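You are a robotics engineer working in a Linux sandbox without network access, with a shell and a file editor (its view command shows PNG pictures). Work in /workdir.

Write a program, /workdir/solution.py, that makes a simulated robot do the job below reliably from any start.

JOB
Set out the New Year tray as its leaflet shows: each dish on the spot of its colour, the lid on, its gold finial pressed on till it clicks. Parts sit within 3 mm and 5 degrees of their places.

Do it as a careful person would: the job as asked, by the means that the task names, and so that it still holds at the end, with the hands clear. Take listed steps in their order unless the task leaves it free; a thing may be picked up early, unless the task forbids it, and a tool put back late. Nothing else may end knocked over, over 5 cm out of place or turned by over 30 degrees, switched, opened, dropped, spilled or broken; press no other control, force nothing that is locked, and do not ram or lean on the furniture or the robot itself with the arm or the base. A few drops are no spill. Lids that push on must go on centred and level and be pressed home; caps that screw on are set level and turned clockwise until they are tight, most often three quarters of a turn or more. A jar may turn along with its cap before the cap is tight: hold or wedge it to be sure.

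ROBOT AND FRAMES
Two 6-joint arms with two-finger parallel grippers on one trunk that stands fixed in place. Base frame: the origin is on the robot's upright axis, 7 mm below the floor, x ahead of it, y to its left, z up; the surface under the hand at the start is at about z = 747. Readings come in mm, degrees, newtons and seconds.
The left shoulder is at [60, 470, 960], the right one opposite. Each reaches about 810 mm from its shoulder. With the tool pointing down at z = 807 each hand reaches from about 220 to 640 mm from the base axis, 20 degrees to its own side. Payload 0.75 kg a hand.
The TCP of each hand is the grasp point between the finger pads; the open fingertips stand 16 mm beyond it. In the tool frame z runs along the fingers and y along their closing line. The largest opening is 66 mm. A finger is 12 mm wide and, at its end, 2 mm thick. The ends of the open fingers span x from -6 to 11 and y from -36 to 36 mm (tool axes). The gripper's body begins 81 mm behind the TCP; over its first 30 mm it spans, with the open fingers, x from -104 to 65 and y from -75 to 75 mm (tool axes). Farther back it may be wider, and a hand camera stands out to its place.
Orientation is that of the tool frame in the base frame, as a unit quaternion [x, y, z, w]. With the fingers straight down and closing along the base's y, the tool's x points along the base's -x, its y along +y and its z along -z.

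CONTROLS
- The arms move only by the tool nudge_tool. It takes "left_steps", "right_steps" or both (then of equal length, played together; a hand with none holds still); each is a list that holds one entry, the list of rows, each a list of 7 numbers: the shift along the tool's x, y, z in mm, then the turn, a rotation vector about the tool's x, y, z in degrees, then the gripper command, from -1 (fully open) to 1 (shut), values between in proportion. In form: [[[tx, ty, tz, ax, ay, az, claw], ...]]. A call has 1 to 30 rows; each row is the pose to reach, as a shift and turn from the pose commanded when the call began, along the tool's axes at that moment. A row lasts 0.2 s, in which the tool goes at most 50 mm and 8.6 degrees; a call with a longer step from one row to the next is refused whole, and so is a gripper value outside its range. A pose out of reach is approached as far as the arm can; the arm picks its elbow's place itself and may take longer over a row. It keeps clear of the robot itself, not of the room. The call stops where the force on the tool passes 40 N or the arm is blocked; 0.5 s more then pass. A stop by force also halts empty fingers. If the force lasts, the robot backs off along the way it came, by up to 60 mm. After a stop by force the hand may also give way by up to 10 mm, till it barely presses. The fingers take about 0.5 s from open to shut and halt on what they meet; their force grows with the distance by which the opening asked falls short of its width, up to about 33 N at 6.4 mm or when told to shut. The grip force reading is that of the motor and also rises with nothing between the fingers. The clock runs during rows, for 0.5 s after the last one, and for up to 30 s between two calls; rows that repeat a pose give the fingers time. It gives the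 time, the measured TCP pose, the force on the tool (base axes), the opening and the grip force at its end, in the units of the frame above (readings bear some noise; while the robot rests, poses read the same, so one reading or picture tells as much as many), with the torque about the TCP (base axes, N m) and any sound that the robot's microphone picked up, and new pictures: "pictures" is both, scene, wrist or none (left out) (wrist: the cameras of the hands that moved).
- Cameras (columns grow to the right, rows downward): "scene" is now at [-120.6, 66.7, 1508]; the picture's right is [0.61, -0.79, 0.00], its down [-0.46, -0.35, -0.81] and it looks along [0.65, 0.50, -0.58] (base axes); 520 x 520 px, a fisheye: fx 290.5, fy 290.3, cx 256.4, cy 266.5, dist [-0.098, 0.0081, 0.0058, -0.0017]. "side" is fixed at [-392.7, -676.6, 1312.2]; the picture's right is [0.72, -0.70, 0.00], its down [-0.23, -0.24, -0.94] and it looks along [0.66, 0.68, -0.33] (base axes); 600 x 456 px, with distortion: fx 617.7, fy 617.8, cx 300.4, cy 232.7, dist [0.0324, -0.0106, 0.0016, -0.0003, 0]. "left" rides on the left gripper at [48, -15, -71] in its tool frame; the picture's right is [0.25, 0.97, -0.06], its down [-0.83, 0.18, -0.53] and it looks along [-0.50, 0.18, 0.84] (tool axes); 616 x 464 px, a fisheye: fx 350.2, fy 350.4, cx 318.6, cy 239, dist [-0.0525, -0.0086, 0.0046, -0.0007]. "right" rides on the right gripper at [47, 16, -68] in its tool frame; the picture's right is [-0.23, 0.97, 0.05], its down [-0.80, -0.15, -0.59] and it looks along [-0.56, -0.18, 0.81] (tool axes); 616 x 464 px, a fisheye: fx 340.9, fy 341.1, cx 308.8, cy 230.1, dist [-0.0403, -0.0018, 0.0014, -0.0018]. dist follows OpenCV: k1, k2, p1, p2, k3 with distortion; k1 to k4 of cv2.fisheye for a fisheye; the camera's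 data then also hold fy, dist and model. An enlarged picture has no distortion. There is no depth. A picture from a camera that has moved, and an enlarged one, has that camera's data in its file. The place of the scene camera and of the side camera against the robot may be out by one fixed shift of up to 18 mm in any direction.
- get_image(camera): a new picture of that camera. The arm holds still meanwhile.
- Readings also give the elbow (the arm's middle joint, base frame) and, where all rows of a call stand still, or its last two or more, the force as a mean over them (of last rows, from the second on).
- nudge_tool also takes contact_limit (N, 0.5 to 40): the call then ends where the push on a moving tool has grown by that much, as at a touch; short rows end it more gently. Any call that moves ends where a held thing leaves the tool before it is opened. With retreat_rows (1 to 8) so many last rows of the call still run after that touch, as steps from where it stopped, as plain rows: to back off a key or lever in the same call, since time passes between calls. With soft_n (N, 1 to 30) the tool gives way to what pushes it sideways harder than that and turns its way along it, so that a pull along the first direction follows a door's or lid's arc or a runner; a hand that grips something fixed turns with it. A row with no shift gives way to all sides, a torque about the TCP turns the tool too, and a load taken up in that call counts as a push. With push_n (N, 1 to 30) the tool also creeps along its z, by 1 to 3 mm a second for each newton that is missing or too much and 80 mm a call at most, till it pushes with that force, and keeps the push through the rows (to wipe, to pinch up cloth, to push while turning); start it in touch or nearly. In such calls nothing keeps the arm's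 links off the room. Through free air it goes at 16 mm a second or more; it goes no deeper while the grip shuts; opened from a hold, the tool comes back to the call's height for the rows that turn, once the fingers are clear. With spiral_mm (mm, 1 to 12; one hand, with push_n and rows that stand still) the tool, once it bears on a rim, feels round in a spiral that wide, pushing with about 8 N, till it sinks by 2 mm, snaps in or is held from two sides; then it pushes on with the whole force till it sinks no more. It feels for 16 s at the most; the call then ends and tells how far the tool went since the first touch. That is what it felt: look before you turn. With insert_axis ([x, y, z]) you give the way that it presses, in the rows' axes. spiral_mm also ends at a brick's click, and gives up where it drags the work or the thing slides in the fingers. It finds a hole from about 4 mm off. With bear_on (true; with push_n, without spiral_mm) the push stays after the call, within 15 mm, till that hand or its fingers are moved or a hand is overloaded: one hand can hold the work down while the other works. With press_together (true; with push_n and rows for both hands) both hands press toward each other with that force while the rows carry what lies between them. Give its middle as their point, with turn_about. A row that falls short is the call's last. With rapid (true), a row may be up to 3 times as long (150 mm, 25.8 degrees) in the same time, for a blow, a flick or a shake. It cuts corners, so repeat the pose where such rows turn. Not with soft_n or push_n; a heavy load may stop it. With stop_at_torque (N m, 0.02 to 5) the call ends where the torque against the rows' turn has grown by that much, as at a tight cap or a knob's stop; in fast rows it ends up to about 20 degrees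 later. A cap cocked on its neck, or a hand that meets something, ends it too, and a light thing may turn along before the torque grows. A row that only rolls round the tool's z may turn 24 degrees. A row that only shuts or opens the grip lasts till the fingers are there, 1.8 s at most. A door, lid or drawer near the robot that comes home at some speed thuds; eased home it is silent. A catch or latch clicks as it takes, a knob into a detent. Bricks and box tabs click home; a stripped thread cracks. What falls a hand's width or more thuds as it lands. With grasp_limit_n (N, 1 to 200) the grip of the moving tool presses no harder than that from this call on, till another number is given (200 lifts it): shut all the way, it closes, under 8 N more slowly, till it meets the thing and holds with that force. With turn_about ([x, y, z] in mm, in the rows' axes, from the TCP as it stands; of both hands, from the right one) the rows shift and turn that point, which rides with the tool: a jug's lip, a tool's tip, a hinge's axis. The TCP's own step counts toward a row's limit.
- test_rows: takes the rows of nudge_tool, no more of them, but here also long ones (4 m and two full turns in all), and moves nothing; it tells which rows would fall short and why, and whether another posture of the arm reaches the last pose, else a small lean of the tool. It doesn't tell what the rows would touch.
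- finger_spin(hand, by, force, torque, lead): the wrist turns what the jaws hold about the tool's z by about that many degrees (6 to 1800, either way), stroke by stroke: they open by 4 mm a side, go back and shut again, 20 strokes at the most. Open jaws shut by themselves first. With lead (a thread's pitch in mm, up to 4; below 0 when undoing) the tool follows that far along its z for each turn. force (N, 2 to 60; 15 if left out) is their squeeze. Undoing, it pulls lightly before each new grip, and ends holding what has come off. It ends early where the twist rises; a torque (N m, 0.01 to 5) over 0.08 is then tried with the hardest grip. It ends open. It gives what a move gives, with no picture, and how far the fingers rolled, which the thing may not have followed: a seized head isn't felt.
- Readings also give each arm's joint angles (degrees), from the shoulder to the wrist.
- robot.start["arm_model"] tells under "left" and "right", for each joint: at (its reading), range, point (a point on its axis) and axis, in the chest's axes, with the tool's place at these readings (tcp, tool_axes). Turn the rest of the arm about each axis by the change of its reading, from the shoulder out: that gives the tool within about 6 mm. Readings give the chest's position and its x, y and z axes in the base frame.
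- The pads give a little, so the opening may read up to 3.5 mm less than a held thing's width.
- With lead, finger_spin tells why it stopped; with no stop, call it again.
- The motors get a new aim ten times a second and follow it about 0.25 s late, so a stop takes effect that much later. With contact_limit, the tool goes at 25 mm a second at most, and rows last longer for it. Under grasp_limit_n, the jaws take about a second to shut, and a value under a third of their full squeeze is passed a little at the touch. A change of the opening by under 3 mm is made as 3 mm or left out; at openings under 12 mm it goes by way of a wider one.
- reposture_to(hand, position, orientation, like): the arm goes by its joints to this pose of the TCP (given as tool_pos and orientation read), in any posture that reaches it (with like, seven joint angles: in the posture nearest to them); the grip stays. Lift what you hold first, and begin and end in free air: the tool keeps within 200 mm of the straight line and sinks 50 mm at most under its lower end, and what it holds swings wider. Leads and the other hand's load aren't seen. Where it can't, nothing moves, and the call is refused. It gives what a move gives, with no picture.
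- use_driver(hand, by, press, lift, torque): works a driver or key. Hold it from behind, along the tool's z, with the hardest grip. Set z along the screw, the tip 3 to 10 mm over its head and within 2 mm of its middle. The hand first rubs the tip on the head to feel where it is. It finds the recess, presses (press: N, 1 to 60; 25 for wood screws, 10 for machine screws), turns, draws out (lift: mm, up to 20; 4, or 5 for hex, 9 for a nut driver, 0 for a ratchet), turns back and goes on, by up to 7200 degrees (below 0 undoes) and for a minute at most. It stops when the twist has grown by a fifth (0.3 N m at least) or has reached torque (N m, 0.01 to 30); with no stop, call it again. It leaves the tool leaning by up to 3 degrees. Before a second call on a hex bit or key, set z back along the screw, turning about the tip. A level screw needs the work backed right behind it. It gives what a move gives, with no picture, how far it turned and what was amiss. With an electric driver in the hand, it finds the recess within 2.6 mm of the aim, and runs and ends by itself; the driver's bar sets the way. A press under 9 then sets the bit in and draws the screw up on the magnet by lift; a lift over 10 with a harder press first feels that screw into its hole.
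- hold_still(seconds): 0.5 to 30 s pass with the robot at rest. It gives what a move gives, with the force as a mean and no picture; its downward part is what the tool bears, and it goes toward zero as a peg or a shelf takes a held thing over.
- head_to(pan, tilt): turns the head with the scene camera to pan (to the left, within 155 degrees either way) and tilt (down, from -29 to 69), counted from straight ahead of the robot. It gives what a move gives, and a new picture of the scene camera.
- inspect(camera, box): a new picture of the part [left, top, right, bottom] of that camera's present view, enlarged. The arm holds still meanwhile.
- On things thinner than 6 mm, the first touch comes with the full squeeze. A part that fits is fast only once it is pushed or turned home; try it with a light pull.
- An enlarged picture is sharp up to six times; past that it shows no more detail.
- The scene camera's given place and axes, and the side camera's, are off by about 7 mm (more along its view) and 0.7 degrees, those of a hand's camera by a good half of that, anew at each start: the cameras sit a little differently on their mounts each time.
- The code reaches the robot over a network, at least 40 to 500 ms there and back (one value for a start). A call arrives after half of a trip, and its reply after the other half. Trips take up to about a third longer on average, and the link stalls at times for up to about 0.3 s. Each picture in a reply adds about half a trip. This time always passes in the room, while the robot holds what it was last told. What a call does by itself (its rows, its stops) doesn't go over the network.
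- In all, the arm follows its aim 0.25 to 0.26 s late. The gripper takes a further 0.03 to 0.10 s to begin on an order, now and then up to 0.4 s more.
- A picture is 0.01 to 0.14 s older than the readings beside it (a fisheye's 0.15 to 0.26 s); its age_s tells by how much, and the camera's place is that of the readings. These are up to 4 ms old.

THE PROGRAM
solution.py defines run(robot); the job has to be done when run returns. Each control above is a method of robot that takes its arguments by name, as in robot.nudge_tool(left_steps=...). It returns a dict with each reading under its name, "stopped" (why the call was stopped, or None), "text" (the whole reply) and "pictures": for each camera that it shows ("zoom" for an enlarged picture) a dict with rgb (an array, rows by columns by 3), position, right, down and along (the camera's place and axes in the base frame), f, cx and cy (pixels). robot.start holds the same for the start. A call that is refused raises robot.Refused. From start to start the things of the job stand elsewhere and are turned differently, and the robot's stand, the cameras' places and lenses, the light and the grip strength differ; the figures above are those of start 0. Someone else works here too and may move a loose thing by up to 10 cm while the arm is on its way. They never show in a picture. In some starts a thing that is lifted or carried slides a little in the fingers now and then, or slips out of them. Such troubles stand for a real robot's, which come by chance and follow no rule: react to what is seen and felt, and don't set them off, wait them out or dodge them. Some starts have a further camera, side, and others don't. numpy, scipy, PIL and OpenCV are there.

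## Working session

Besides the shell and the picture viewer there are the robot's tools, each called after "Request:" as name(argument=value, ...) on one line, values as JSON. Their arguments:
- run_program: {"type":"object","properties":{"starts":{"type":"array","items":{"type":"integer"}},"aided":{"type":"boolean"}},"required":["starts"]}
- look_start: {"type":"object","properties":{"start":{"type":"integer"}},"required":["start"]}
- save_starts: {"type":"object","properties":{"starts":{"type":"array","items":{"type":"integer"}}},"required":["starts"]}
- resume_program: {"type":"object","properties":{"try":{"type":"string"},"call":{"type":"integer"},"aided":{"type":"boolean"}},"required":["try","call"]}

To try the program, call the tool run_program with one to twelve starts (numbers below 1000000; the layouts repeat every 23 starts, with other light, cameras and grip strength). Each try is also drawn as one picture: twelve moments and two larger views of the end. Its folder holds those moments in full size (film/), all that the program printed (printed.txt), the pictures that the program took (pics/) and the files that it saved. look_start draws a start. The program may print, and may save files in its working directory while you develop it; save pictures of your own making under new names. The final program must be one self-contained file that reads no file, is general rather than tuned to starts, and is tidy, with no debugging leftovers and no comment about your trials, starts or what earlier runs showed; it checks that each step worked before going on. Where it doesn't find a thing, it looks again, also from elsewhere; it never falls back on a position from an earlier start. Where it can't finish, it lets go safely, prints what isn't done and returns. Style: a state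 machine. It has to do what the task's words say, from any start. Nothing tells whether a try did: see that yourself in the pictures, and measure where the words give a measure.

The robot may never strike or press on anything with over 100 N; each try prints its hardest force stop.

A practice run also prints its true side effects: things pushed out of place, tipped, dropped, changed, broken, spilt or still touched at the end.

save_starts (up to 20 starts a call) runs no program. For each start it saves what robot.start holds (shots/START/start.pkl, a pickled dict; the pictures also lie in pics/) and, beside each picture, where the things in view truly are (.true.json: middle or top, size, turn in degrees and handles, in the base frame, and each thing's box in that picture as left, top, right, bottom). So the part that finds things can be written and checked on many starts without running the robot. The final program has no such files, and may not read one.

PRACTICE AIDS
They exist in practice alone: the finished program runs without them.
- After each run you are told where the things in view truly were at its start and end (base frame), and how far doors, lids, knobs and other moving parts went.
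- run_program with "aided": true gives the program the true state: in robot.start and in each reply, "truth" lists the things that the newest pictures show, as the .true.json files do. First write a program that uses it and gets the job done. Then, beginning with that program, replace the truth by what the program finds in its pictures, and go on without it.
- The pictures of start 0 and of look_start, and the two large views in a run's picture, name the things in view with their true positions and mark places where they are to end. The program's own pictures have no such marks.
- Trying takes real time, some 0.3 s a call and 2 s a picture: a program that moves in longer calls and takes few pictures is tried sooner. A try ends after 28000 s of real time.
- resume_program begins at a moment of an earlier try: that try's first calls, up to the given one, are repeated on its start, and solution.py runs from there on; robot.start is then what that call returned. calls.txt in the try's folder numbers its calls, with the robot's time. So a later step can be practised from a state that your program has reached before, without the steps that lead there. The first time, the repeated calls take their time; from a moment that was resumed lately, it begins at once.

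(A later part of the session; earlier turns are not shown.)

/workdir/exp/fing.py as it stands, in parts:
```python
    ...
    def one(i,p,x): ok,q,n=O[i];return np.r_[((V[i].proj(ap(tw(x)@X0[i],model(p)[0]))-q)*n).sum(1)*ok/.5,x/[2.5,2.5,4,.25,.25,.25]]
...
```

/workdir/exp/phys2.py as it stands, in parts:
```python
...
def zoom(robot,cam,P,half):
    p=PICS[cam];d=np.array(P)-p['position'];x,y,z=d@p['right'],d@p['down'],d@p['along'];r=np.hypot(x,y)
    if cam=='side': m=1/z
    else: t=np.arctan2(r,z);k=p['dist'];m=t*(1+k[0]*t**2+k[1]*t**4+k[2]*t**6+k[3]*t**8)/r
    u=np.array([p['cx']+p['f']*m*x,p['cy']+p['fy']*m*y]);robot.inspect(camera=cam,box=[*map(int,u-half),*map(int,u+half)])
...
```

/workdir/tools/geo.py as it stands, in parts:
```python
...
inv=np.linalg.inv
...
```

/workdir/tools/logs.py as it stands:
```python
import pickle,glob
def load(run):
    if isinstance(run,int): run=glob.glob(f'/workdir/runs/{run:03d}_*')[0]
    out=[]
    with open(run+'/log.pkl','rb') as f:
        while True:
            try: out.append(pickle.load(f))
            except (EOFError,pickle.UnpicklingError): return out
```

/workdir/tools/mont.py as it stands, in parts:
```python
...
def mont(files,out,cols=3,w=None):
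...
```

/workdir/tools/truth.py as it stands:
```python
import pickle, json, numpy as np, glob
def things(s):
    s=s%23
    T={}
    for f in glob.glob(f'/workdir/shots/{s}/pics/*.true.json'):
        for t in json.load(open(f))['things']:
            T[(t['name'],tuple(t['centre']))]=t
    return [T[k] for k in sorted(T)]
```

View /tmp/m1.png

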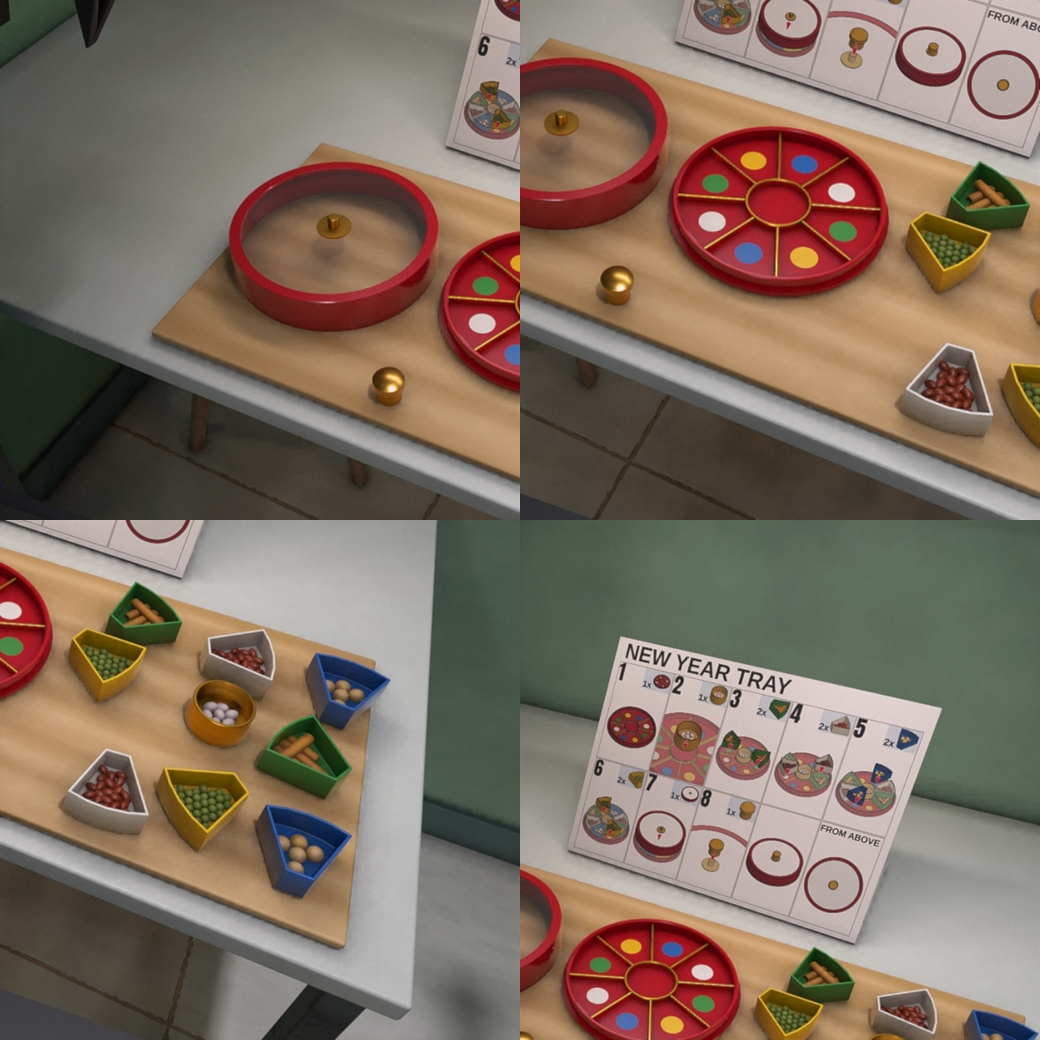

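```bash
cd /workdir && python3 - <<'E'
import sys; sys.path[:0]=['tools']
from truth import things
import numpy as np
for s in range(23):
    T=things(s);g=lambda n:[t for t in T if t['name']==n]
    tr=g('new year tray')[0];lf=g('new year tray leaflet')[0];D=np.array([t['centre'][:2] for t in T if 'dish' in t['name'] or 'cup' in t['name']])
    d=np.linalg.norm(D[:,None]-D,axis=2)+np.eye(len(D))*999
    print(s,len(T),np.subtract(lf['centre'],tr['centre']),lf['size'],lf['yaw'],'mind',d.min().round(),D.min(0),D.max(0),[t['centre'][:2] for t in g('lid finial')+g('window lid')],max(t['tilt'] for t in T))
E
cd runs/010_start0/pics; ls | grep -c png; python3 - <<'E'
import sys,cv2; sys.path[:0]=['/workdir/tools']
from logs import *; from mont import mont
L=load(10);P=[(i,list(r['pictures'].values())[0]['rgb'][...,::-1]) for i,(n,k,r) in enumerate(L) if n in('get_image','inspect')]
print([i for i,p in P])
mont([P[k][1] for k in(8,11,13,14,21,24,26,27,28)],'/tmp/m1.png',3,480)
E
```

```text
0 14 [274.  72. 109.] [420.0, 193.0, 265.0] -81.0 mind 74.0 [369. -76.] [634. 170.] [[299.0, 355.0], [409.0, 628.0]] 0
34
[12, 17, 20, 23, 26, 29, 32, 33, 38, 42, 46, 49, 53, 60, 65, 68, 71, 74, 77, 80, 81, 86, 90, 94, 97, 100, 101, 104, 105]Traceback (most recent call last):
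  File "<stdin>", line 6, in <module>
IndexError: list index out of range
```

View /tmp/m1.png

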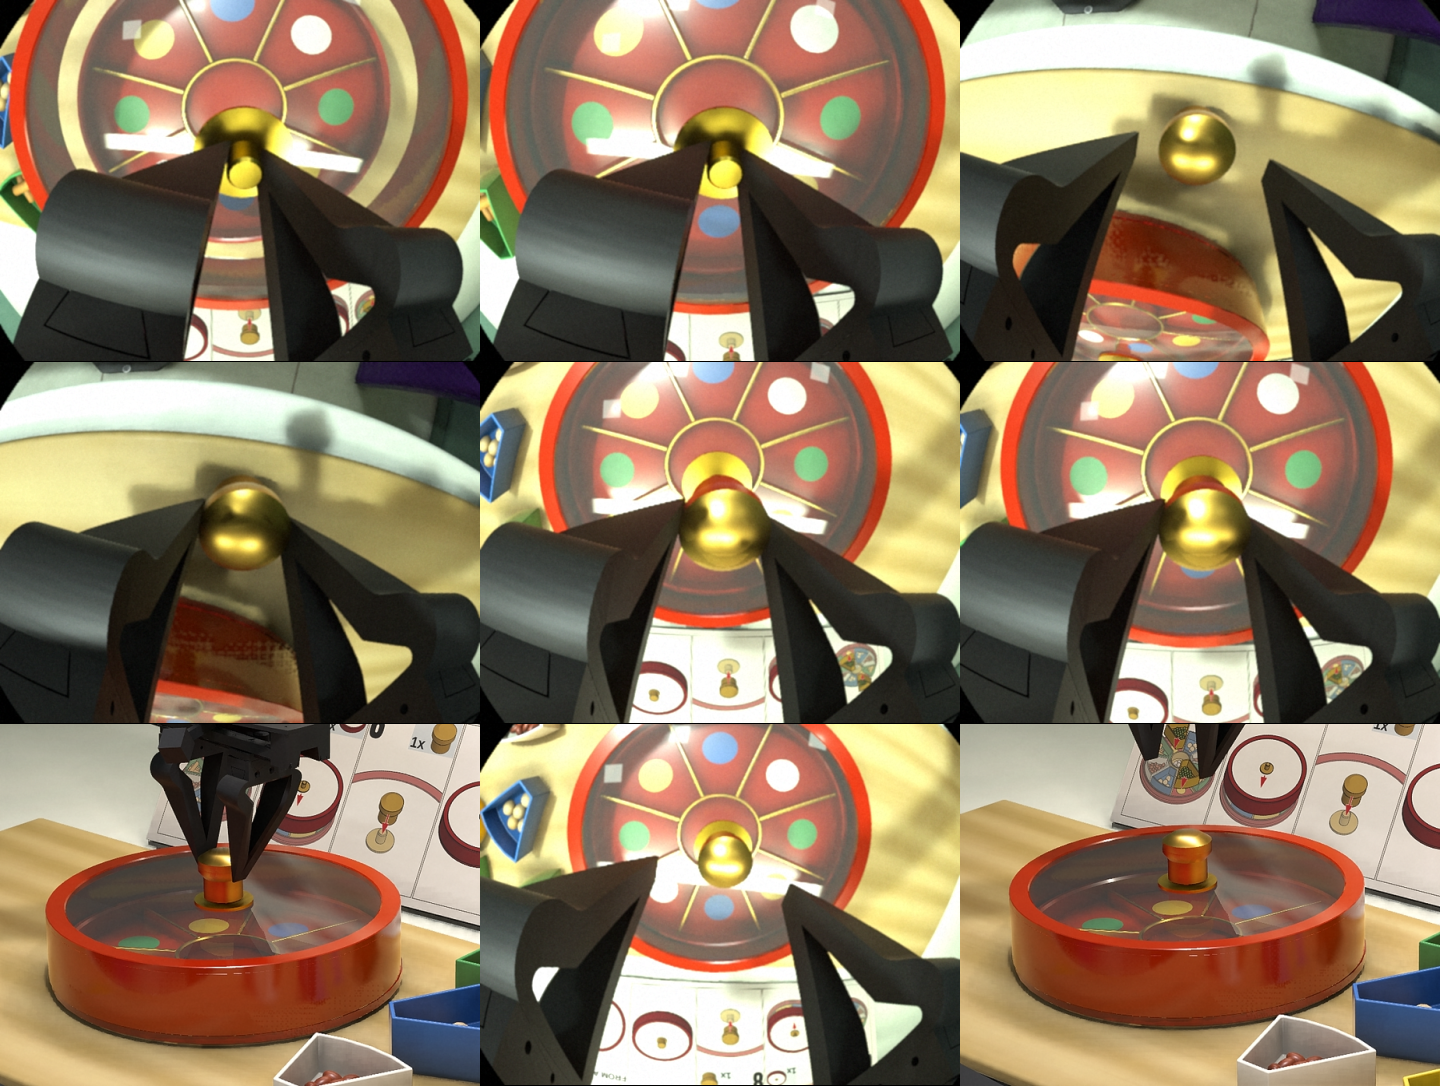

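```bash
cd /workdir && python3 - <<'E'
import sys; sys.path[:0]=['tools']
from truth import things
import numpy as np
for s in range(23):
    T=things(s);g=lambda n:[t for t in T if t['name']==n]
    tr=g('new year tray')[0];D=np.array([t['centre'][:2] for t in T if 'dish' in t['name'] or 'cup' in t['name']])
    d=np.linalg.norm(D[:,None]-D,axis=2)+np.eye(len(D))*999
    print(s,len(T),[(np.subtract(lf['centre'],tr['centre']).astype(int).tolist(),lf['size'],lf['yaw']) for lf in g('new year tray leaflet')],int(d.min()),D.min(0).astype(int),D.max(0).astype(int),[list(map(int,t['centre'][:2])) for t in g('lid finial')+g('window lid')],max(t['tilt'] for t in T))
E
cat > src/a_base.py <<'E'
"""Set out the New Year tray: the cup, the eight dishes, the lid and its finial.

The head camera surveys the board; the hand cameras guide each grip and each placing by
fitting the outlines of the parts. The job itself is a state machine (class Job, at the end).
Lengths are in mm, angles in degrees, and a pose is a 4 x 4 matrix.
"""
from collections import Counter, namedtuple
from dataclasses import dataclass, field, replace
from functools import cached_property
from itertools import permutations, product

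import cv2
import numpy as np
from numpy.linalg import inv, norm, solve
from scipy.optimize import linear_sum_assignment
from scipy.spatial import ConvexHull
from scipy.spatial.transform import Rotation


class Setback(Exception):
    """A step did not work out; the job looks again and goes on from what it sees."""


class Impasse(Exception):
    """The job cannot be finished."""


# ---------------------------------------------------------------- geometry

UP = np.array([0.0, 0.0, 1.0])


def turn(vectors):
    """Rotation matrices of rotation vectors."""
    vectors = np.radians(np.asarray(vectors, float))
    if vectors.ndim == 1:
        return cv2.Rodrigues(vectors)[0]
    return Rotation.from_rotvec(vectors).as_matrix()


def turn_vector(matrix):
    return Rotation.from_matrix(matrix[:3, :3]).as_rotvec(degrees=True)


def pose(position=(0, 0, 0), rotation=np.eye(3)):
    count = np.broadcast_shapes(np.shape(position)[:-1], np.shape(rotation)[:-2])
    result = np.zeros(count + (4, 4))
    result[..., :3, :3], result[..., :3, 3], result[..., 3, 3] = rotation, position, 1
    return result


def upright(position, yaw=0.0):
    return pose(position, turn(np.multiply.outer(yaw, UP)))


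def raised(frame, height):
    return pose(height * UP) @ frame


def nudged(frame, six):
    """The frame shifted, and turned about its own origin, along the outer axes."""
    six = np.asarray(six, float)
    return pose(frame[..., :3, 3] + six[..., :3], turn(six[..., 3:]) @ frame[..., :3, :3])


def difference(frame, origin):
    """The six numbers by which origin has to be nudged to become frame."""
    return np.r_[frame[:3, 3] - origin[:3, 3], turn_vector(frame[:3, :3] @ origin[:3, :3].T)]


def leverage(origin, frame):
    """Matrix that turns a nudge of origin into that of a frame that rides with it."""
    result = np.eye(6)
    result[:3, 3:] = np.radians(np.cross(np.eye(3), frame[:3, 3] - origin[:3, 3])).T
    return result


def moved(frame, points):
    return np.asarray(points, float) @ frame[:3, :3].T + frame[:3, 3]


def yaw_of(frame):
    return np.degrees(np.arctan2(frame[1, 0] - frame[0, 1], frame[0, 0] + frame[1, 1]))


def tilt_of(frame):
    return np.degrees(np.arccos(np.clip(frame[2, 2], -1, 1)))


def apart(frame, other):
    """Level distance between two frames."""
    return norm(frame[..., :2, 3] - other[..., :2, 3], axis=-1)


def unit(vectors):
    return vectors / (norm(vectors, axis=-1, keepdims=True) + 1e-12)


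def bearing(angle):
    """Level unit vectors for angles about the vertical."""
    angle = np.radians(angle)
    return np.stack([np.cos(angle), np.sin(angle), np.zeros_like(angle)], -1)


def heading(vector):
    return np.degrees(np.arctan2(vector[1], vector[0]))


def grid(*axes):
    return np.stack(np.meshgrid(*axes, indexing="ij"), -1).reshape(-1, len(axes)).astype(float)


def spread(level, height, tilt, yaw):
    """Covariance of a pose from its standard deviations."""
    return np.diag(np.maximum([level, level, height, tilt, tilt, yaw], 1e-2) ** 2.0)


E
cat > src/b_shapes.py <<'E'
# ---------------------------------------------------------------- shapes

# Proportions of the set, for a tray 216 mm across. Its true scale is measured at each start.
TRAY_RADIUS, TRAY_FLOOR, DIVIDER_TOP, RIM_TOP = 108.0, 8.0, 15.6, 22.0
SPOT_CIRCLE, SPOT_RADIUS, SLOT_CIRCLE = 68.0, 13.1, 66.35
DISH_CORNERS = np.array([[-32.15, -11.4, 0], [25.5, -35.3, 0], [30.4, -18, 0], [32.15, 0, 0],
                         [30.4, 18, 0], [25.5, 35.3, 0], [-32.15, 11.4, 0]])
DISH_HEIGHT, WALL, CUP_RADIUS = 34.0, 2.1, 28.75
LID_TOP, FLANGE_TOP, STUD_TOP = 42.0, 44.3, 57.0
FINIAL_PROFILE = np.array([[12, 0], [12, 13], [15, 17], [15, 23.5], [13.6, 25.6], [10, 27.6], [5, 28.7], [0, 29]])
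PAGE_WIDTH, PAGE_HEIGHT, PAGE_LEAN = 420.0, 323.0, 35.0
FINGERTIP = np.array([4.0, 0.0, 16.0])

# Edges are rows of a point and the edge's direction there. A block is a convex body that hides
# what lies behind its opaque faces; a column is an upright prism that the hand has to avoid.
Block = namedtuple("Block", "planes opaque")
Column = namedtuple("Column", "sides top")


def line_edges(start, end, spacing=2.5):
    start, end = np.asarray(start, float), np.asarray(end, float)
    count = max(int(norm(end - start) / spacing), 2)
    shares = (np.arange(count)[:, None] + 0.8) / (count + 0.6)
    return np.c_[start + shares * (end - start), np.tile(unit(end - start), (count, 1))]


def loop_edges(corners, spacing=2.5):
    return np.vstack([line_edges(a, b, spacing) for a, b in zip(corners, np.roll(corners, -1, 0))])


def circle_edges(radius, height, spacing=2.5, centre=(0, 0, 0)):
    angles = np.linspace(0, 360, int(2 * np.pi * radius / spacing), endpoint=False)
    return np.c_[radius * bearing(angles) + height * UP + centre, bearing(angles + 90)]


def circle(radius):
    return radius * bearing(np.arange(0, 360, 10.0))


def wall_normals(corners):
    return unit(np.cross(np.roll(corners, -1, 0) - corners, UP))


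def inset(corners, depth):
    after = wall_normals(corners)
    before = np.roll(after, 1, 0)
    return corners - depth * (after + before) / (1 + (after * before).sum(1, keepdims=True))


def side_planes(corners):
    normals = wall_normals(corners)
    return np.c_[normals, -(normals * corners).sum(1)]


def tube(corners, low, high, floor=False, roof=False):
    planes = np.r_[side_planes(corners), [[0, 0, -1, low], [0, 0, 1, -high]]]
    return Block(planes, np.r_[np.ones(len(corners), bool), floor, roof])


def hidden(block, points, eye):
    """Which points the block hides from the eye; all are given in the block's frame."""
    starts = points @ block.planes[:, :3].T + block.planes[:, 3]
    slopes = (eye - points) @ block.planes[:, :3].T + 1e-9
    crossings = -starts / slopes
    entries, exits = np.where(slopes < 0, crossings, -np.inf), np.where(slopes > 0, crossings, np.inf)
    first, last = entries.max(1), exits.min(1)
    return (first < last) & (first < 1) & (
        (first > 0) & block.opaque[entries.argmax(1)] | (last > 0) & block.opaque[exits.argmin(1)])


@dataclass
class Shape:
    """What a kind of part looks like and the room that it takes up."""

    creases: list
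    blocks: list = field(default_factory=list)
    columns: list = field(default_factory=list)
    footprint: np.ndarray = None
    profile: np.ndarray = None

    def __post_init__(self):
        self.creases = np.vstack(self.creases)
        self.height = max([column.top for column in self.columns], default=0)

    def edges(self, eye):
        """The creases and, for a round part, its silhouette as seen from the eye."""
        if self.profile is None:
            return self.creases
        rim = np.vstack([radius * bearing(np.arange(0, 360, 7.5)) + height * UP for radius, height in self.profile])
        along = unit(rim.mean(0) - eye)
        across = unit(np.cross(along, [0.6, 0.8, 0] if abs(along[2]) > 0.9 else UP))
        flat = (rim - eye) @ np.c_[across, np.cross(along, across)] / ((rim - eye) @ along)[:, None]
        corners = rim[ConvexHull(flat).vertices]
        starts, ends = corners, np.roll(corners, -1, 0)
        short = norm(ends - starts, axis=1) < 5
        straight = ~short & (abs(norm(starts[:, :2], axis=1) - norm(ends[:, :2], axis=1)) < 0.1)
        arcs = np.c_[(starts + ends) / 2, unit(ends - starts)][short & (starts[:, 2] > 0)]
        return np.vstack([self.creases, arcs] + [line_edges(*pair) for pair in zip(starts[straight], ends[straight])])


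def dish_shape():
    top = DISH_HEIGHT * UP
    creases = [loop_edges(DISH_CORNERS + top, 2), loop_edges(inset(DISH_CORNERS, WALL) + top, 2),
               loop_edges(DISH_CORNERS, 3)] + [line_edges(c, c + top, 3) for c in DISH_CORNERS[[0, 1, 5, 6]]]
    return Shape(creases, [tube(inset(DISH_CORNERS, 0.1), 0, DISH_HEIGHT - 0.1, floor=True)],
                 [Column(side_planes(DISH_CORNERS), DISH_HEIGHT)], DISH_CORNERS)


def cup_shape():
    creases = [circle_edges(CUP_RADIUS, DISH_HEIGHT), circle_edges(CUP_RADIUS - WALL, DISH_HEIGHT),
               circle_edges(CUP_RADIUS, 0)]
    return Shape(creases, [tube(circle(CUP_RADIUS - 0.1), 0, DISH_HEIGHT - 0.1, floor=True)],
                 [Column(side_planes(circle(CUP_RADIUS)), DISH_HEIGHT)], circle(CUP_RADIUS),
                 np.array([[CUP_RADIUS, 0], [CUP_RADIUS, DISH_HEIGHT]]))


def tray_shape():
    creases = [circle_edges(30, DIVIDER_TOP, 4), circle_edges(32, DIVIDER_TOP, 4), circle_edges(99.8, RIM_TOP, 8),
               circle_edges(102.7, RIM_TOP, 8), circle_edges(TRAY_RADIUS, TRAY_FLOOR, 8), circle_edges(TRAY_RADIUS, 0, 8)]
    for angle in np.arange(0, 360, 45.0):
        creases.append(circle_edges(SPOT_RADIUS, TRAY_FLOOR, 3, SPOT_CIRCLE * bearing(angle)))
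        divider = upright(15 * UP, angle + 22.5)
        creases += [line_edges(*moved(divider, [[33, side, 0], [98, side, 0]]), 5) for side in (-1, 1)]
    return Shape(creases, [tube(circle(101.3), 0, RIM_TOP - 0.1), tube(circle(TRAY_RADIUS - 0.2), -1, TRAY_FLOOR - 0.1, roof=True)],
                 [Column(side_planes(circle(103)), RIM_TOP), Column(side_planes(circle(TRAY_RADIUS)), TRAY_FLOOR)],
                 circle(TRAY_RADIUS))


def lid_shape():
    creases = [circle_edges(TRAY_RADIUS, LID_TOP, 5), circle_edges(96, LID_TOP, 5), circle_edges(TRAY_RADIUS, 0, 8),
               circle_edges(18, FLANGE_TOP, 2)]
    blocks = [tube(circle(TRAY_RADIUS - 0.2), 0, LID_TOP - 0.1), tube(circle(96.5), LID_TOP - 12, LID_TOP - 0.1),
              tube(circle(17.8), LID_TOP, FLANGE_TOP - 0.1, roof=True), tube(circle(6), LID_TOP, STUD_TOP, roof=True)]
    return Shape(creases, blocks, [Column(side_planes(circle(TRAY_RADIUS)), FLANGE_TOP),
                                   Column(side_planes(circle(6)), STUD_TOP)], circle(TRAY_RADIUS))


def finial_shape():
    height = FINIAL_PROFILE[-1, 1]
    return Shape([circle_edges(12, 0)], [tube(circle(11.9), 0, 17, roof=True), tube(circle(14.5), 17, 24, True, True)],
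                 [Column(side_planes(circle(15)), height)], circle(15), FINIAL_PROFILE)


SHAPES = {"tray": tray_shape(), "cup": cup_shape(), "dish": dish_shape(), "lid": lid_shape(), "finial": finial_shape()}


def finger_pieces(gap):
    """Corners of the convex pieces of both fingers, in the tool frame."""
    blade = [[-1, 0, 16], [9, 0, 16], [-1, 2, 16], [9, 2, 16], [14.3, 2, -10], [14.3, 13.1, -10],
             [-10.5, 2, -10], [-10.5, 13.1, -10]]
    shank = blade[4:] + [[x, y, -35] for x in (-19, 20) for y in (4, 26)]
    knuckle = [[x, y, z] for x in (-28, 28) for y, z in ((5, -47), (5, -80), (27, -47), (27, -80))]
    return [(np.array(piece) + [0, gap / 2, 0]) * [1, side, 1] for piece in (blade, shank, shank[4:] + knuckle)
            for side in (-1, 1)]


def finger_shape(gap):
    """The outline of the fingertips, against which a hand camera's place is checked."""
    ends = np.array([[[9.01, 2.05, 16.07], [14.29, 13.12, -10]], [[9.01, 0.07, 16.07], [-0.87, 0.07, 16.07]],
                     [[-0.87, 0.07, 16.07], [-18.81, 4.9, -35]]]) + [0, gap / 2, 0]
    return Shape([line_edges(*pair, 2) for side in (-1, 1) for pair in ends * [1, side, 1]])


@dataclass(eq=False)
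class Part:
    """A thing of the job, and where it is believed to be."""

    kind: str
    frame: np.ndarray
    scale: float
    colour: str = ""
    shape: Shape = None

    def __post_init__(self):
        self.shape = self.shape or SHAPES[self.kind]

    def __str__(self):
        return f"{self.colour} {self.kind}".strip()

    @property
    def height(self):
        return self.scale * self.shape.height

    @property
    def radius(self):
        return self.scale * norm(self.shape.footprint, axis=1).max()

    def at(self, frame):
        return replace(self, frame=frame)

    def outer(self, points):
        return moved(self.frame, self.scale * np.asarray(points, float))

    def inner(self, points):
        return moved(inv(self.frame), points) / self.scale

    def edges(self, eye):
        edges = self.shape.edges(self.inner(eye))
        return np.c_[self.outer(edges[:, :3]), edges[:, 3:] @ self.frame[:3, :3].T]

    def hides(self, points, eye):
        points, eye = self.inner(points), self.inner(eye)
        result = np.zeros(len(points), bool)
        for block in self.shape.blocks:
            result |= hidden(block, points, eye)
        return result

    def hull(self):
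        """Points round the foot and the top."""
        foot = loop_edges(self.shape.footprint, 8)[:, :3]
        foot = np.r_[foot, self.shape.footprint] if self.kind == "dish" else self.shape.footprint
        return self.outer(np.r_[foot, foot + self.shape.columns[0].top * UP, [self.shape.height * UP]])

    def clearance(self, points):
        """Distance of points from the part; below zero inside it."""
        points = self.inner(points)
        return self.scale * np.min([np.maximum((points @ column.sides[:, :3].T + column.sides[:, 3]).max(-1),
                                               points[..., 2] - column.top) for column in self.shape.columns], 0)


E
cat > src/c_vision.py <<'E'
# ---------------------------------------------------------------- vision

DIRECTIONS = 12
UNSEEN_CREDIT = 0.25

# match is the share of the visible outline that lies on edges of the picture.
Fit = namedtuple("Fit", "frame information match points")


def camera_of(picture):
    axes = np.transpose([picture["right"], picture["down"], picture["along"]])
    return pose(picture["position"], Rotation.from_matrix(axes).as_matrix())


def pixels_of(picture, points):
    """Where points, given in the camera's axes, appear in its picture."""
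    x, y, z = np.moveaxis(points, -1, 0)
    zoom = 1 / np.maximum(z, 1e-6)
    if picture.get("model") == "fisheye":
        radius = np.hypot(x, y) + 1e-9
        angle = np.arctan2(radius, z)
        zoom = angle * np.polyval([*picture["dist"][::-1], 1], angle ** 2) / radius
    return np.stack([picture["cx"] + picture["f"] * zoom * x,
                     picture["cy"] + picture.get("fy", picture["f"]) * zoom * y], -1)


def sampled(image, pixels, method=cv2.INTER_LINEAR):
    return cv2.remap(image, np.float32(pixels), None, method, borderMode=cv2.BORDER_REPLICATE)


class View:
    """Pictures from one place, joined into a picture without distortion, and its edges."""

    def __init__(self, pictures, camera, focal, low, high):
        """low and high bound the view, as slopes to the right and down."""
        self.camera, self.focal, self.centre = camera, focal, -focal * np.asarray(low)
        self.size = np.int32(focal * np.subtract(high, low))
        pixels = np.stack(np.meshgrid(*map(np.arange, self.size)), -1)
        rays = np.dstack([(pixels - self.centre) / focal, np.ones(self.size[::-1])])
        total = weights = 0
        for picture in pictures:
            source = pixels_of(picture, rays)
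            border = np.minimum(source, np.array(picture["rgb"].shape[1::-1]) - 1 - source).min(-1)
            weight = np.float32(np.clip(border, 1e-4, 40))[..., None]
            total = total + weight * sampled(np.float32(picture["rgb"]), source, cv2.INTER_CUBIC)
            weights = weights + weight
        self.rgb = total / weights
        self.open = np.uint8(weights[..., 0] > 3)
        self.open[[0, -1]] = self.open[:, [0, -1]] = 0

    def pixels(self, points):
        points = moved(inv(self.camera), points)
        return self.centre + self.focal * points[..., :2] / np.maximum(points[..., 2:], 3)

    def blank(self, corners):
        """Leave out what a convex body covers."""
        outline = cv2.convexHull(np.int32(self.pixels(corners)))
        cv2.fillConvexPoly(self.open, outline, 0)
        cv2.polylines(self.open, [outline], True, 0, 7)

    def shows(self, points):
        column, row = np.clip(np.int32(self.pixels(points)), 0, self.size - 1).T
        return self.open[row, column] > 0

    def colours(self, points):
        return sampled(self.rgb, self.pixels(points)[None])[0]

    @cached_property
    def edges(self):
        """Edge points, and for each direction and pixel the number of the nearest one."""
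        smooth = cv2.GaussianBlur(self.rgb, (0, 0), 0.8)
        dx, dy = (cv2.Scharr(smooth, -1, *order, scale=1 / 32) for order in ((1, 0), (0, 1)))
        xx, xy, yy = (np.einsum("ijk,ijk->ij", a, b) for a, b in ((dx, dx), (dx, dy), (dy, dy)))
        strength = np.sqrt((xx + yy + np.hypot(xx - yy, 2 * xy)) / 2)
        lit = (self.open > 0) & (strength > 0.05)
        row, column = np.nonzero(lit & (strength > max(2.0, 2.2 * np.median(strength[lit]))))
        angle = np.arctan2(*(cv2.GaussianBlur(m, (0, 0), 1.0)[row, column] for m in (2 * xy, xx - yy))) / 2
        place, normal, top = np.c_[column, row], np.c_[np.cos(angle), np.sin(angle)], strength[row, column]
        ahead, behind = (map_coordinates(strength, (place + way * normal).T[::-1], order=1) for way in (1, -1))
        crest = (top > ahead) & (top >= behind)
        chains = np.zeros_like(self.open)
        chains[row[crest], column[crest]] = 1
        chains = cv2.connectedComponents(chains)[1]
        crest &= np.bincount(chains.ravel())[chains[row, column]] >= 7
        place = place + normal * ((ahead - behind) / np.maximum(2 * (2 * top - ahead - behind), 1e-6))[:, None]
        nearest = np.full((DIRECTIONS,) + self.open.shape, len(place), np.int32)
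        for k in range(DIRECTIONS):
            chosen = np.flatnonzero(crest & (np.cos(2 * (angle - k * np.pi / DIRECTIONS)) > np.cos(np.radians(34))))
            if len(chosen):
                blank = np.ones_like(self.open)
                blank[row[chosen], column[chosen]] = 0
                labels = cv2.distanceTransformWithLabels(blank, cv2.DIST_L2, 3, labelType=cv2.DIST_LABEL_PIXEL)[1]
                nearest[k] = chosen[labels - 1]
        return np.float32(np.r_[place, [[-1e4, -1e4]]].T), nearest

    def compare(self, frames, outline):
        """Lay an outline over the picture in many poses, given in the camera's axes."""
        (columns, rows), nearest = self.edges
        frames, outline = np.float32(frames), np.float32(outline)
        levers, tangents = (np.moveaxis(frames[:, :3, :3] @ outline[:, k:k + 3].T, 1, 0) for k in (0, 3))
        points = levers + frames[:, :3, 3].T[..., None]
        depth = np.maximum(points[2], 3)
        x, y = points[:2] / depth
        nx, ny = y * tangents[2] - tangents[1], tangents[0] - x * tangents[2]
        nx, ny = np.array([nx, ny]) / (np.sqrt(nx * nx + ny * ny) + 1e-9)
        u, v = float(self.centre[0]) + self.focal * x, float(self.centre[1]) + self.focal * y
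        column, row = (np.int32(np.clip(w + 0.5, 0, size - 1)) for w, size in zip((u, v), self.size.tolist()))
        edge = nearest[np.int32(np.arctan2(ny, nx) * (DIRECTIONS / np.pi) + DIRECTIONS + 0.5) % DIRECTIONS, row, column]
        du, dv = columns[edge] - u, rows[edge] - v
        miss = du * nx + dv * ny
        square = miss ** 2 + np.maximum(abs(du * ny - dv * nx) - 1.5, 0) ** 2
        return self.open[row, column] > 0, square, miss, levers, (nx, ny, -nx * x - ny * y), self.focal / depth

    def credits(self, frames, outline, width):
        """How well each point of the outline lies on an edge in each pose, and whether it is seen."""
        seen, square, *_ = self.compare(frames, outline)
        return np.where(seen, np.exp(-0.5 * np.minimum(square / width ** 2, 30)), UNSEEN_CREDIT), seen

    def scores(self, frames, outline, width):
        batches = np.array_split(frames, len(frames) * len(outline) // 50000 + 1)
        return np.concatenate([self.credits(batch, outline, width)[0].mean(1) for batch in batches])

    def pull(self, anchors, offsets, precision, outline, widths):
        """Draw poses toward the nearest edges, against a spring that holds them to their anchors."""
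        for width in widths:
            seen, square, miss, levers, slope, zoom = self.compare(nudged(anchors, offsets), outline)
            slope = np.array(slope) * zoom
            jacobian = np.moveaxis(np.r_[slope, np.radians(np.cross(levers, slope, axis=0))], 0, 1)
            weights = seen / (1 + square / (2 * width) ** 2) ** 2 * (60 / len(outline) / width ** 2)
            weighted = np.float64(jacobian * weights[:, None])
            information = weighted @ np.float64(jacobian).transpose(0, 2, 1)
            offsets = offsets + solve(information + precision,
                                      weighted @ np.float64(miss)[..., None] - precision @ offsets[..., None])[..., 0]
        return offsets, information

    def outline(self, parts, others=(), frame=None):
        """The visible edges of parts, in the frame of the first, if that were at the given pose."""
        if frame is not None:
            parts = [part.at(frame @ inv(parts[0].frame) @ part.frame) for part in parts]
        eye = self.camera[:3, 3]
        edges = np.vstack([part.edges(eye) for part in parts])
        for part in [*parts, *others]:
            edges = edges[~part.hides(edges[:, :3], eye)]
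        return np.c_[moved(inv(parts[0].frame), edges[:, :3]), edges[:, 3:] @ parts[0].frame[:3, :3]]

    def fit(self, parts, doubt, others=(), tries=120):
        """Find the pose of the first part, with the rest riding on it, near where it is believed to be."""
        axes = np.kron(np.eye(2), self.camera[:3, :3])
        anchor, doubt = inv(self.camera) @ parts[0].frame, axes.T @ doubt @ axes
        precision, chance = inv(doubt), np.random.default_rng(0)
        zoom = self.focal / max(norm(anchor[:3, 3]), 60)

        def best(offsets, outline, width, count):
            strain = np.einsum("ki,ij,kj->k", offsets, precision, offsets)
            return offsets[np.argsort(0.001 * strain - self.scores(nudged(anchor, offsets), outline, width))[:count]]

        def in_sight(offset):
            frame = self.camera @ nudged(anchor, offset)
            outline = self.outline(parts, others, frame)
            return outline[self.shows(moved(frame, outline[:, :3]))]

        outline = in_sight(np.zeros(6)) if tries <= 120 else self.outline(parts, others)
        if len(outline) < 12:
            return Fit(parts[0].frame, np.zeros((6, 6)), 0.0, 0)
        coarse = max(2.0, 1.5 * zoom)
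        offsets = chance.multivariate_normal(np.zeros(6), doubt, 12 * tries) * np.linspace(0, 2, 12 * tries)[:, None]
        offsets = best(offsets, thinned(outline, 60), 1.5 * coarse, tries)
        offsets = self.pull(anchor, offsets, precision, thinned(outline, 110), np.geomspace(coarse, 1.2, 8))[0]
        offsets = best(offsets, thinned(outline, 250), 1.2, 6)
        outline = in_sight(offsets[0])
        if len(outline) < 12:
            return Fit(parts[0].frame, np.zeros((6, 6)), 0.0, 0)
        shake = chance.multivariate_normal(np.zeros(6), inv(precision + inv(spread(1.5, 2.5, 1.5, 1.5))), 24)
        offsets = self.pull(anchor, np.r_[offsets, offsets[0] + shake], precision, thinned(outline, 250), (2, 1.5, 1.2, 1, 0.8))[0]
        offsets, information = self.pull(anchor, best(offsets, outline, 0.9, 1), precision, outline, (0.8, 0.7, 0.6))
        credits, seen = self.credits(nudged(anchor, offsets), outline, 1.0)
        return Fit(self.camera @ nudged(anchor, offsets[0]), axes @ information[0] @ axes.T,
                   credits[seen].sum() / max(seen.sum(), 20), seen.sum())

    def search(self, part, places, count, others=()):
        """The best fits of an upright part that stands at about one of the places, the best first."""
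        places = places[self.shows(places + part.height * UP)]
        if not len(places):
            return []
        eye, zoom = self.camera[:3, 3], self.focal / norm(places.mean(0) - self.camera[:3, 3])
        if part.kind in ("dish", "tray"):
            yaws = np.arange(0, 360, 10.0) if part.kind == "dish" else np.arange(0, 45, 5.0)
            frames = upright(places[:, None], yaws).reshape(-1, 4, 4)
            outline = part.shape.creases * np.repeat([part.scale, 1], 3)
            outline = outline[outline[:, 2] > (0.99 * part.height if part.kind == "dish" else 0)]
        else:
            frames = upright(places, heading((places - eye).T))
            outline = self.outline([part.at(frames[norm(places - places.mean(0), axis=1).argmin()])])
        frames = inv(self.camera) @ frames
        for points, keep in ((14, 20000), (50, 1500)):
            frames = frames[np.argsort(-self.scores(frames, thinned(outline, points), 2.5 * zoom))[:keep]]
        axes = np.kron(np.eye(2), self.camera[:3, :3])
        offsets = self.pull(frames, np.zeros((len(frames), 6)), inv(axes.T @ spread(4, 0, 0, 6) @ axes),
                            thinned(outline, 50), zoom * np.array([2, 1.5, 1]))[0]
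        frames = nudged(frames, offsets)
        frames = self.camera @ frames[np.argsort(-self.scores(frames, thinned(outline, 150), max(zoom, 1)))]
        found = []
        while len(frames) and len(found) < count:
            found.append(frames[0])
            frames = frames[apart(frames, frames[0]) > 12]
        return found


def thinned(rows, count):
    return rows[np.linspace(0, len(rows) - 1, min(count, len(rows))).astype(int)]


E
sed -i 's/^from scipy.optimize import linear_sum_assignment/from scipy.ndimage import map_coordinates\nfrom scipy.optimize import linear_sum_assignment/' src/a_base.py
cat > tools/dev.py <<'E'
"""dev: loads the sources into this namespace + drawing helpers"""
import sys,glob,time,pickle; sys.path[:0]=['/workdir/tools']
from logs import load; from mont import mont; from truth import things
for _f in sorted(glob.glob('/workdir/src/[a-y]_*.py')): exec(compile(open(_f).read(),_f,'exec'))
np.set_printoptions(precision=2,suppress=True,linewidth=200)
KIND={'candy cup':('cup',''),'green pea dish':('dish','yellow'),'peanut roll dish':('dish','green'),'roast peanut dish':('dish','white'),'sesame ball dish':('dish','blue'),'window lid':('lid',''),'lid finial':('finial',''),'new year tray':('tray','')}
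def true_scale(s): return [t for t in things(s) if t['name']=='new year tray'][0]['size'][0]/216
def true_parts(T,S):
    return [Part(KIND[t['name']][0],upright(np.array(t['centre'])-UP*S*SHAPES[KIND[t['name']][0]].height/2,t['yaw']),S,KIND[t['name']][1]) for t in T if t['name'] in KIND]
def draw(v,groups=(),others=(),k=1,edges=False):
    im=np.clip(v.rgb[...,::-1],0,255).astype(np.uint8);im[v.open==0]=im[v.open==0]//2+np.uint8([60,0,60])
    im=cv2.resize(im,None,fx=k,fy=k,interpolation=cv2.INTER_CUBIC)
    if edges:
        P=v.edges[0].T[np.unique(v.edges[1])]
        for u in (P+.5)*k: cv2.circle(im,(int(u[0]),int(u[1])),0,(255,255,0),-1)
    for g in groups:
        o=v.outline(g,[p for p in others if p not in g])
        if not len(o): continue
        c,s=v.credits((inv(v.camera)@g[0].frame)[None],o,1.)
        for u,cc,ss in zip((v.pixels(moved(g[0].frame,o[:,:3]))+.5)*k,c[0],s[0]):
            if ss: cv2.circle(im,(int(u[0]),int(u[1])),1,(0,255,0) if cc>.5 else (255,0,255),-1)
    return im
E
cat > /tmp/t1.py <<'E'
exec(open('/workdir/tools/dev.py').read())
def hv(p,cam): return View([p],cam,330.,(-1.25,-.85),(1.25,.8))
o=[];t=time.time()
for s in range(28):
    d=pickle.load(open(f'/workdir/shots/{s}/start.pkl','rb'))
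    for h in('left','right'):
        p=d['pictures'][h];T=pose(d[h+'_tool_pos'],Rotation.from_quat(d[h+'_orientation']).as_matrix());m=inv(T)@camera_of(p)
        v=hv(p,m);A=leverage(m,np.eye(4));ax=np.kron(np.eye(2),m[:3,:3])
        f=v.fit([Part('fingers',np.eye(4),1,shape=finger_shape(66))],A@ax@spread(2.5,4.5,.25,.25)@ax.T@A.T,tries=200)
        x=difference(inv(m)@f.frame@m,np.eye(4));o.append([*x,f.match,f.points])
o=np.array(o);print(o[:2],o.mean(0),o.std(0),o.min(0),o.max(0),sep='\n');print((time.time()-t)/56)
E
python3 /tmp/t1.py; python3 exp/fing.py | tail -n 3
```

```text
0 14 [([274, 72, 109], [420.0, 193.0, 265.0], -81.0)] 74 [369 -76] [634 170] [[299, 355], [409, 628]] 0
1 13 [] 78 [ 310 -222] [563 -16] [[307, 365], [478, 417]] 0
2 14 [([269, 7, 109], [420.0, 193.0, 265.0], -97.0)] 81 [ 293 -228] [595  14] [[285, 317], [428, 458]] 0
3 13 [] 90 [260 -22] [559 336] [[244, 445], [365, 686]] 0
4 13 [] 84 [ 332 -167] [601  62] [[354, 346], [509, 485]] 0
5 13 [] 89 [323 -76] [596 159] [[345, 538], [527, 529]] 0
6 13 [] 87 [ 359 -180] [654 122] [[410, 440], [571, 440]] 0
7 14 [([276, -13, 109], [420.0, 193.0, 265.0], -88.0)] 80 [ 299 -120] [574  94] [[340, 342], [499, 516]] 0
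8 13 [] 88 [ 372 -195] [692 169] [[387, 399], [556, 493]] 16
9 13 [] 73 [ 366 -194] [613  38] [[394, 215], [529, 478]] 0
10 13 [] 82 [ 375 -199] [677 157] [[427, 409], [580, 450]] 0
11 13 [] 75 [ 291 -208] [577  95] [[294, 319], [454, 496]] 0
12 13 [] 72 [340 -95] [578 155] [[319, 252], [533, 654]] 0
13 13 [] 75 [ 299 -210] [574 158] [[356, 380], [511, 503]] 0
14 14 [([272, -35, 110], [420.0, 193.0, 265.0], -96.0)] 83 [294 -99] [552 137] [[327, 550], [478, 522]] 0
15 13 [] 106 [306 -62] [626 267] [[343, 360], [460, 641]] 0
16 13 [] 75 [ 308 -161] [589 240] [[457, 421], [548, 551]] 0
17 13 [] 90 [ 331 -157] [589  87] [[314, 216], [470, 530]] 20
18 13 [] 70 [ 330 -126] [573  75] [[461, 381], [468, 534]] 0
19 13 [] 74 [ 404 -223] [633   5] [[419, 273], [574, 395]] 0
20 13 [] 82 [ 306 -157] [576  67] [[397, 358], [560, 542]] 0
21 13 [] 72 [ 291 -164] [563  23] [[606, 408], [467, 518]] 0
22 13 [] 85 [ 310 -138] [587 238] [[311, 451], [479, 492]] 0
[[-0.06 -2.9  -0.51  0.16  0.08 -0.23  0.96 90.  ]
 [ 2.14 -2.    2.92 -0.15 -0.26 -0.11  0.94 90.  ]]
[ 0.52 -0.29  0.21 -0.01 -0.1  -0.03  0.96 89.98]
[2.45 2.15 4.8  0.15 0.17 0.24 0.02 0.13]
[-6.92 -5.62 -8.86 -0.31 -0.5  -0.65  0.92 89.  ]
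[ 5.52  4.63 13.04  0.31  0.3   0.64  0.99 90.  ]
0.14055987766810826
[ 0.52 -0.27  0.19 -0.   -0.1  -0.03] [2.44 2.14 4.8  0.15 0.17 0.25] [ 6.93  5.59 13.05  0.34  0.51  0.67]
[[-0.1  -2.89 -0.54  0.16  0.1  -0.25]
 [ 2.09 -1.92  2.84 -0.11 -0.24 -0.09]]
```

```bash
cd /workdir && cat > /tmp/t2.py <<'E'
exec(open('/workdir/tools/dev.py').read())
import json
ims=[]
for s in range(23):
    for t in things(s):
        if t['tilt']>0:
            print(s,t)
            j=[u for u in json.load(open(f'shots/{s}/pics/000_scene.true.json'))['things'] if u['centre']==t['centre']]
            if j:
                b=j[0]['box'];c=[(b[0]+b[2])//2,(b[1]+b[3])//2];im=cv2.imread(f'shots/{s}/pics/000_scene.png');ims.append(cv2.resize(im[int(c[1])-40:int(c[1])+40,int(c[0])-40:int(c[0])+40],None,fx=5,fy=5,interpolation=cv2.INTER_CUBIC))
mont(ims,'/tmp/m1.png',3)
E
python3 /tmp/t2.py
```

```text
8 {'name': 'roast peanut dish', 'centre': [692.0, -195.0, 758.0], 'size': [64.0, 71.0, 34.0], 'yaw': -153.0, 'tilt': 16, 'foot_top_z': [729.0, 786.0]}Traceback (most recent call last):
  File "/tmp/t2.py", line 10, in <module>
    b=j[0]['box'];c=[(b[0]+b[2])//2,(b[1]+b[3])//2];im=cv2.imread(f'shots/{s}/pics/000_scene.png');ims.append(cv2.resize(im[int(c[1])-40:int(c[1])+40,int(c[0])-40:int(c[0])+40],None,fx=5,fy=5,interpolation=cv2.INTER_CUBIC))
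      ~~~~^^^^^^^
KeyError: 'box'
```

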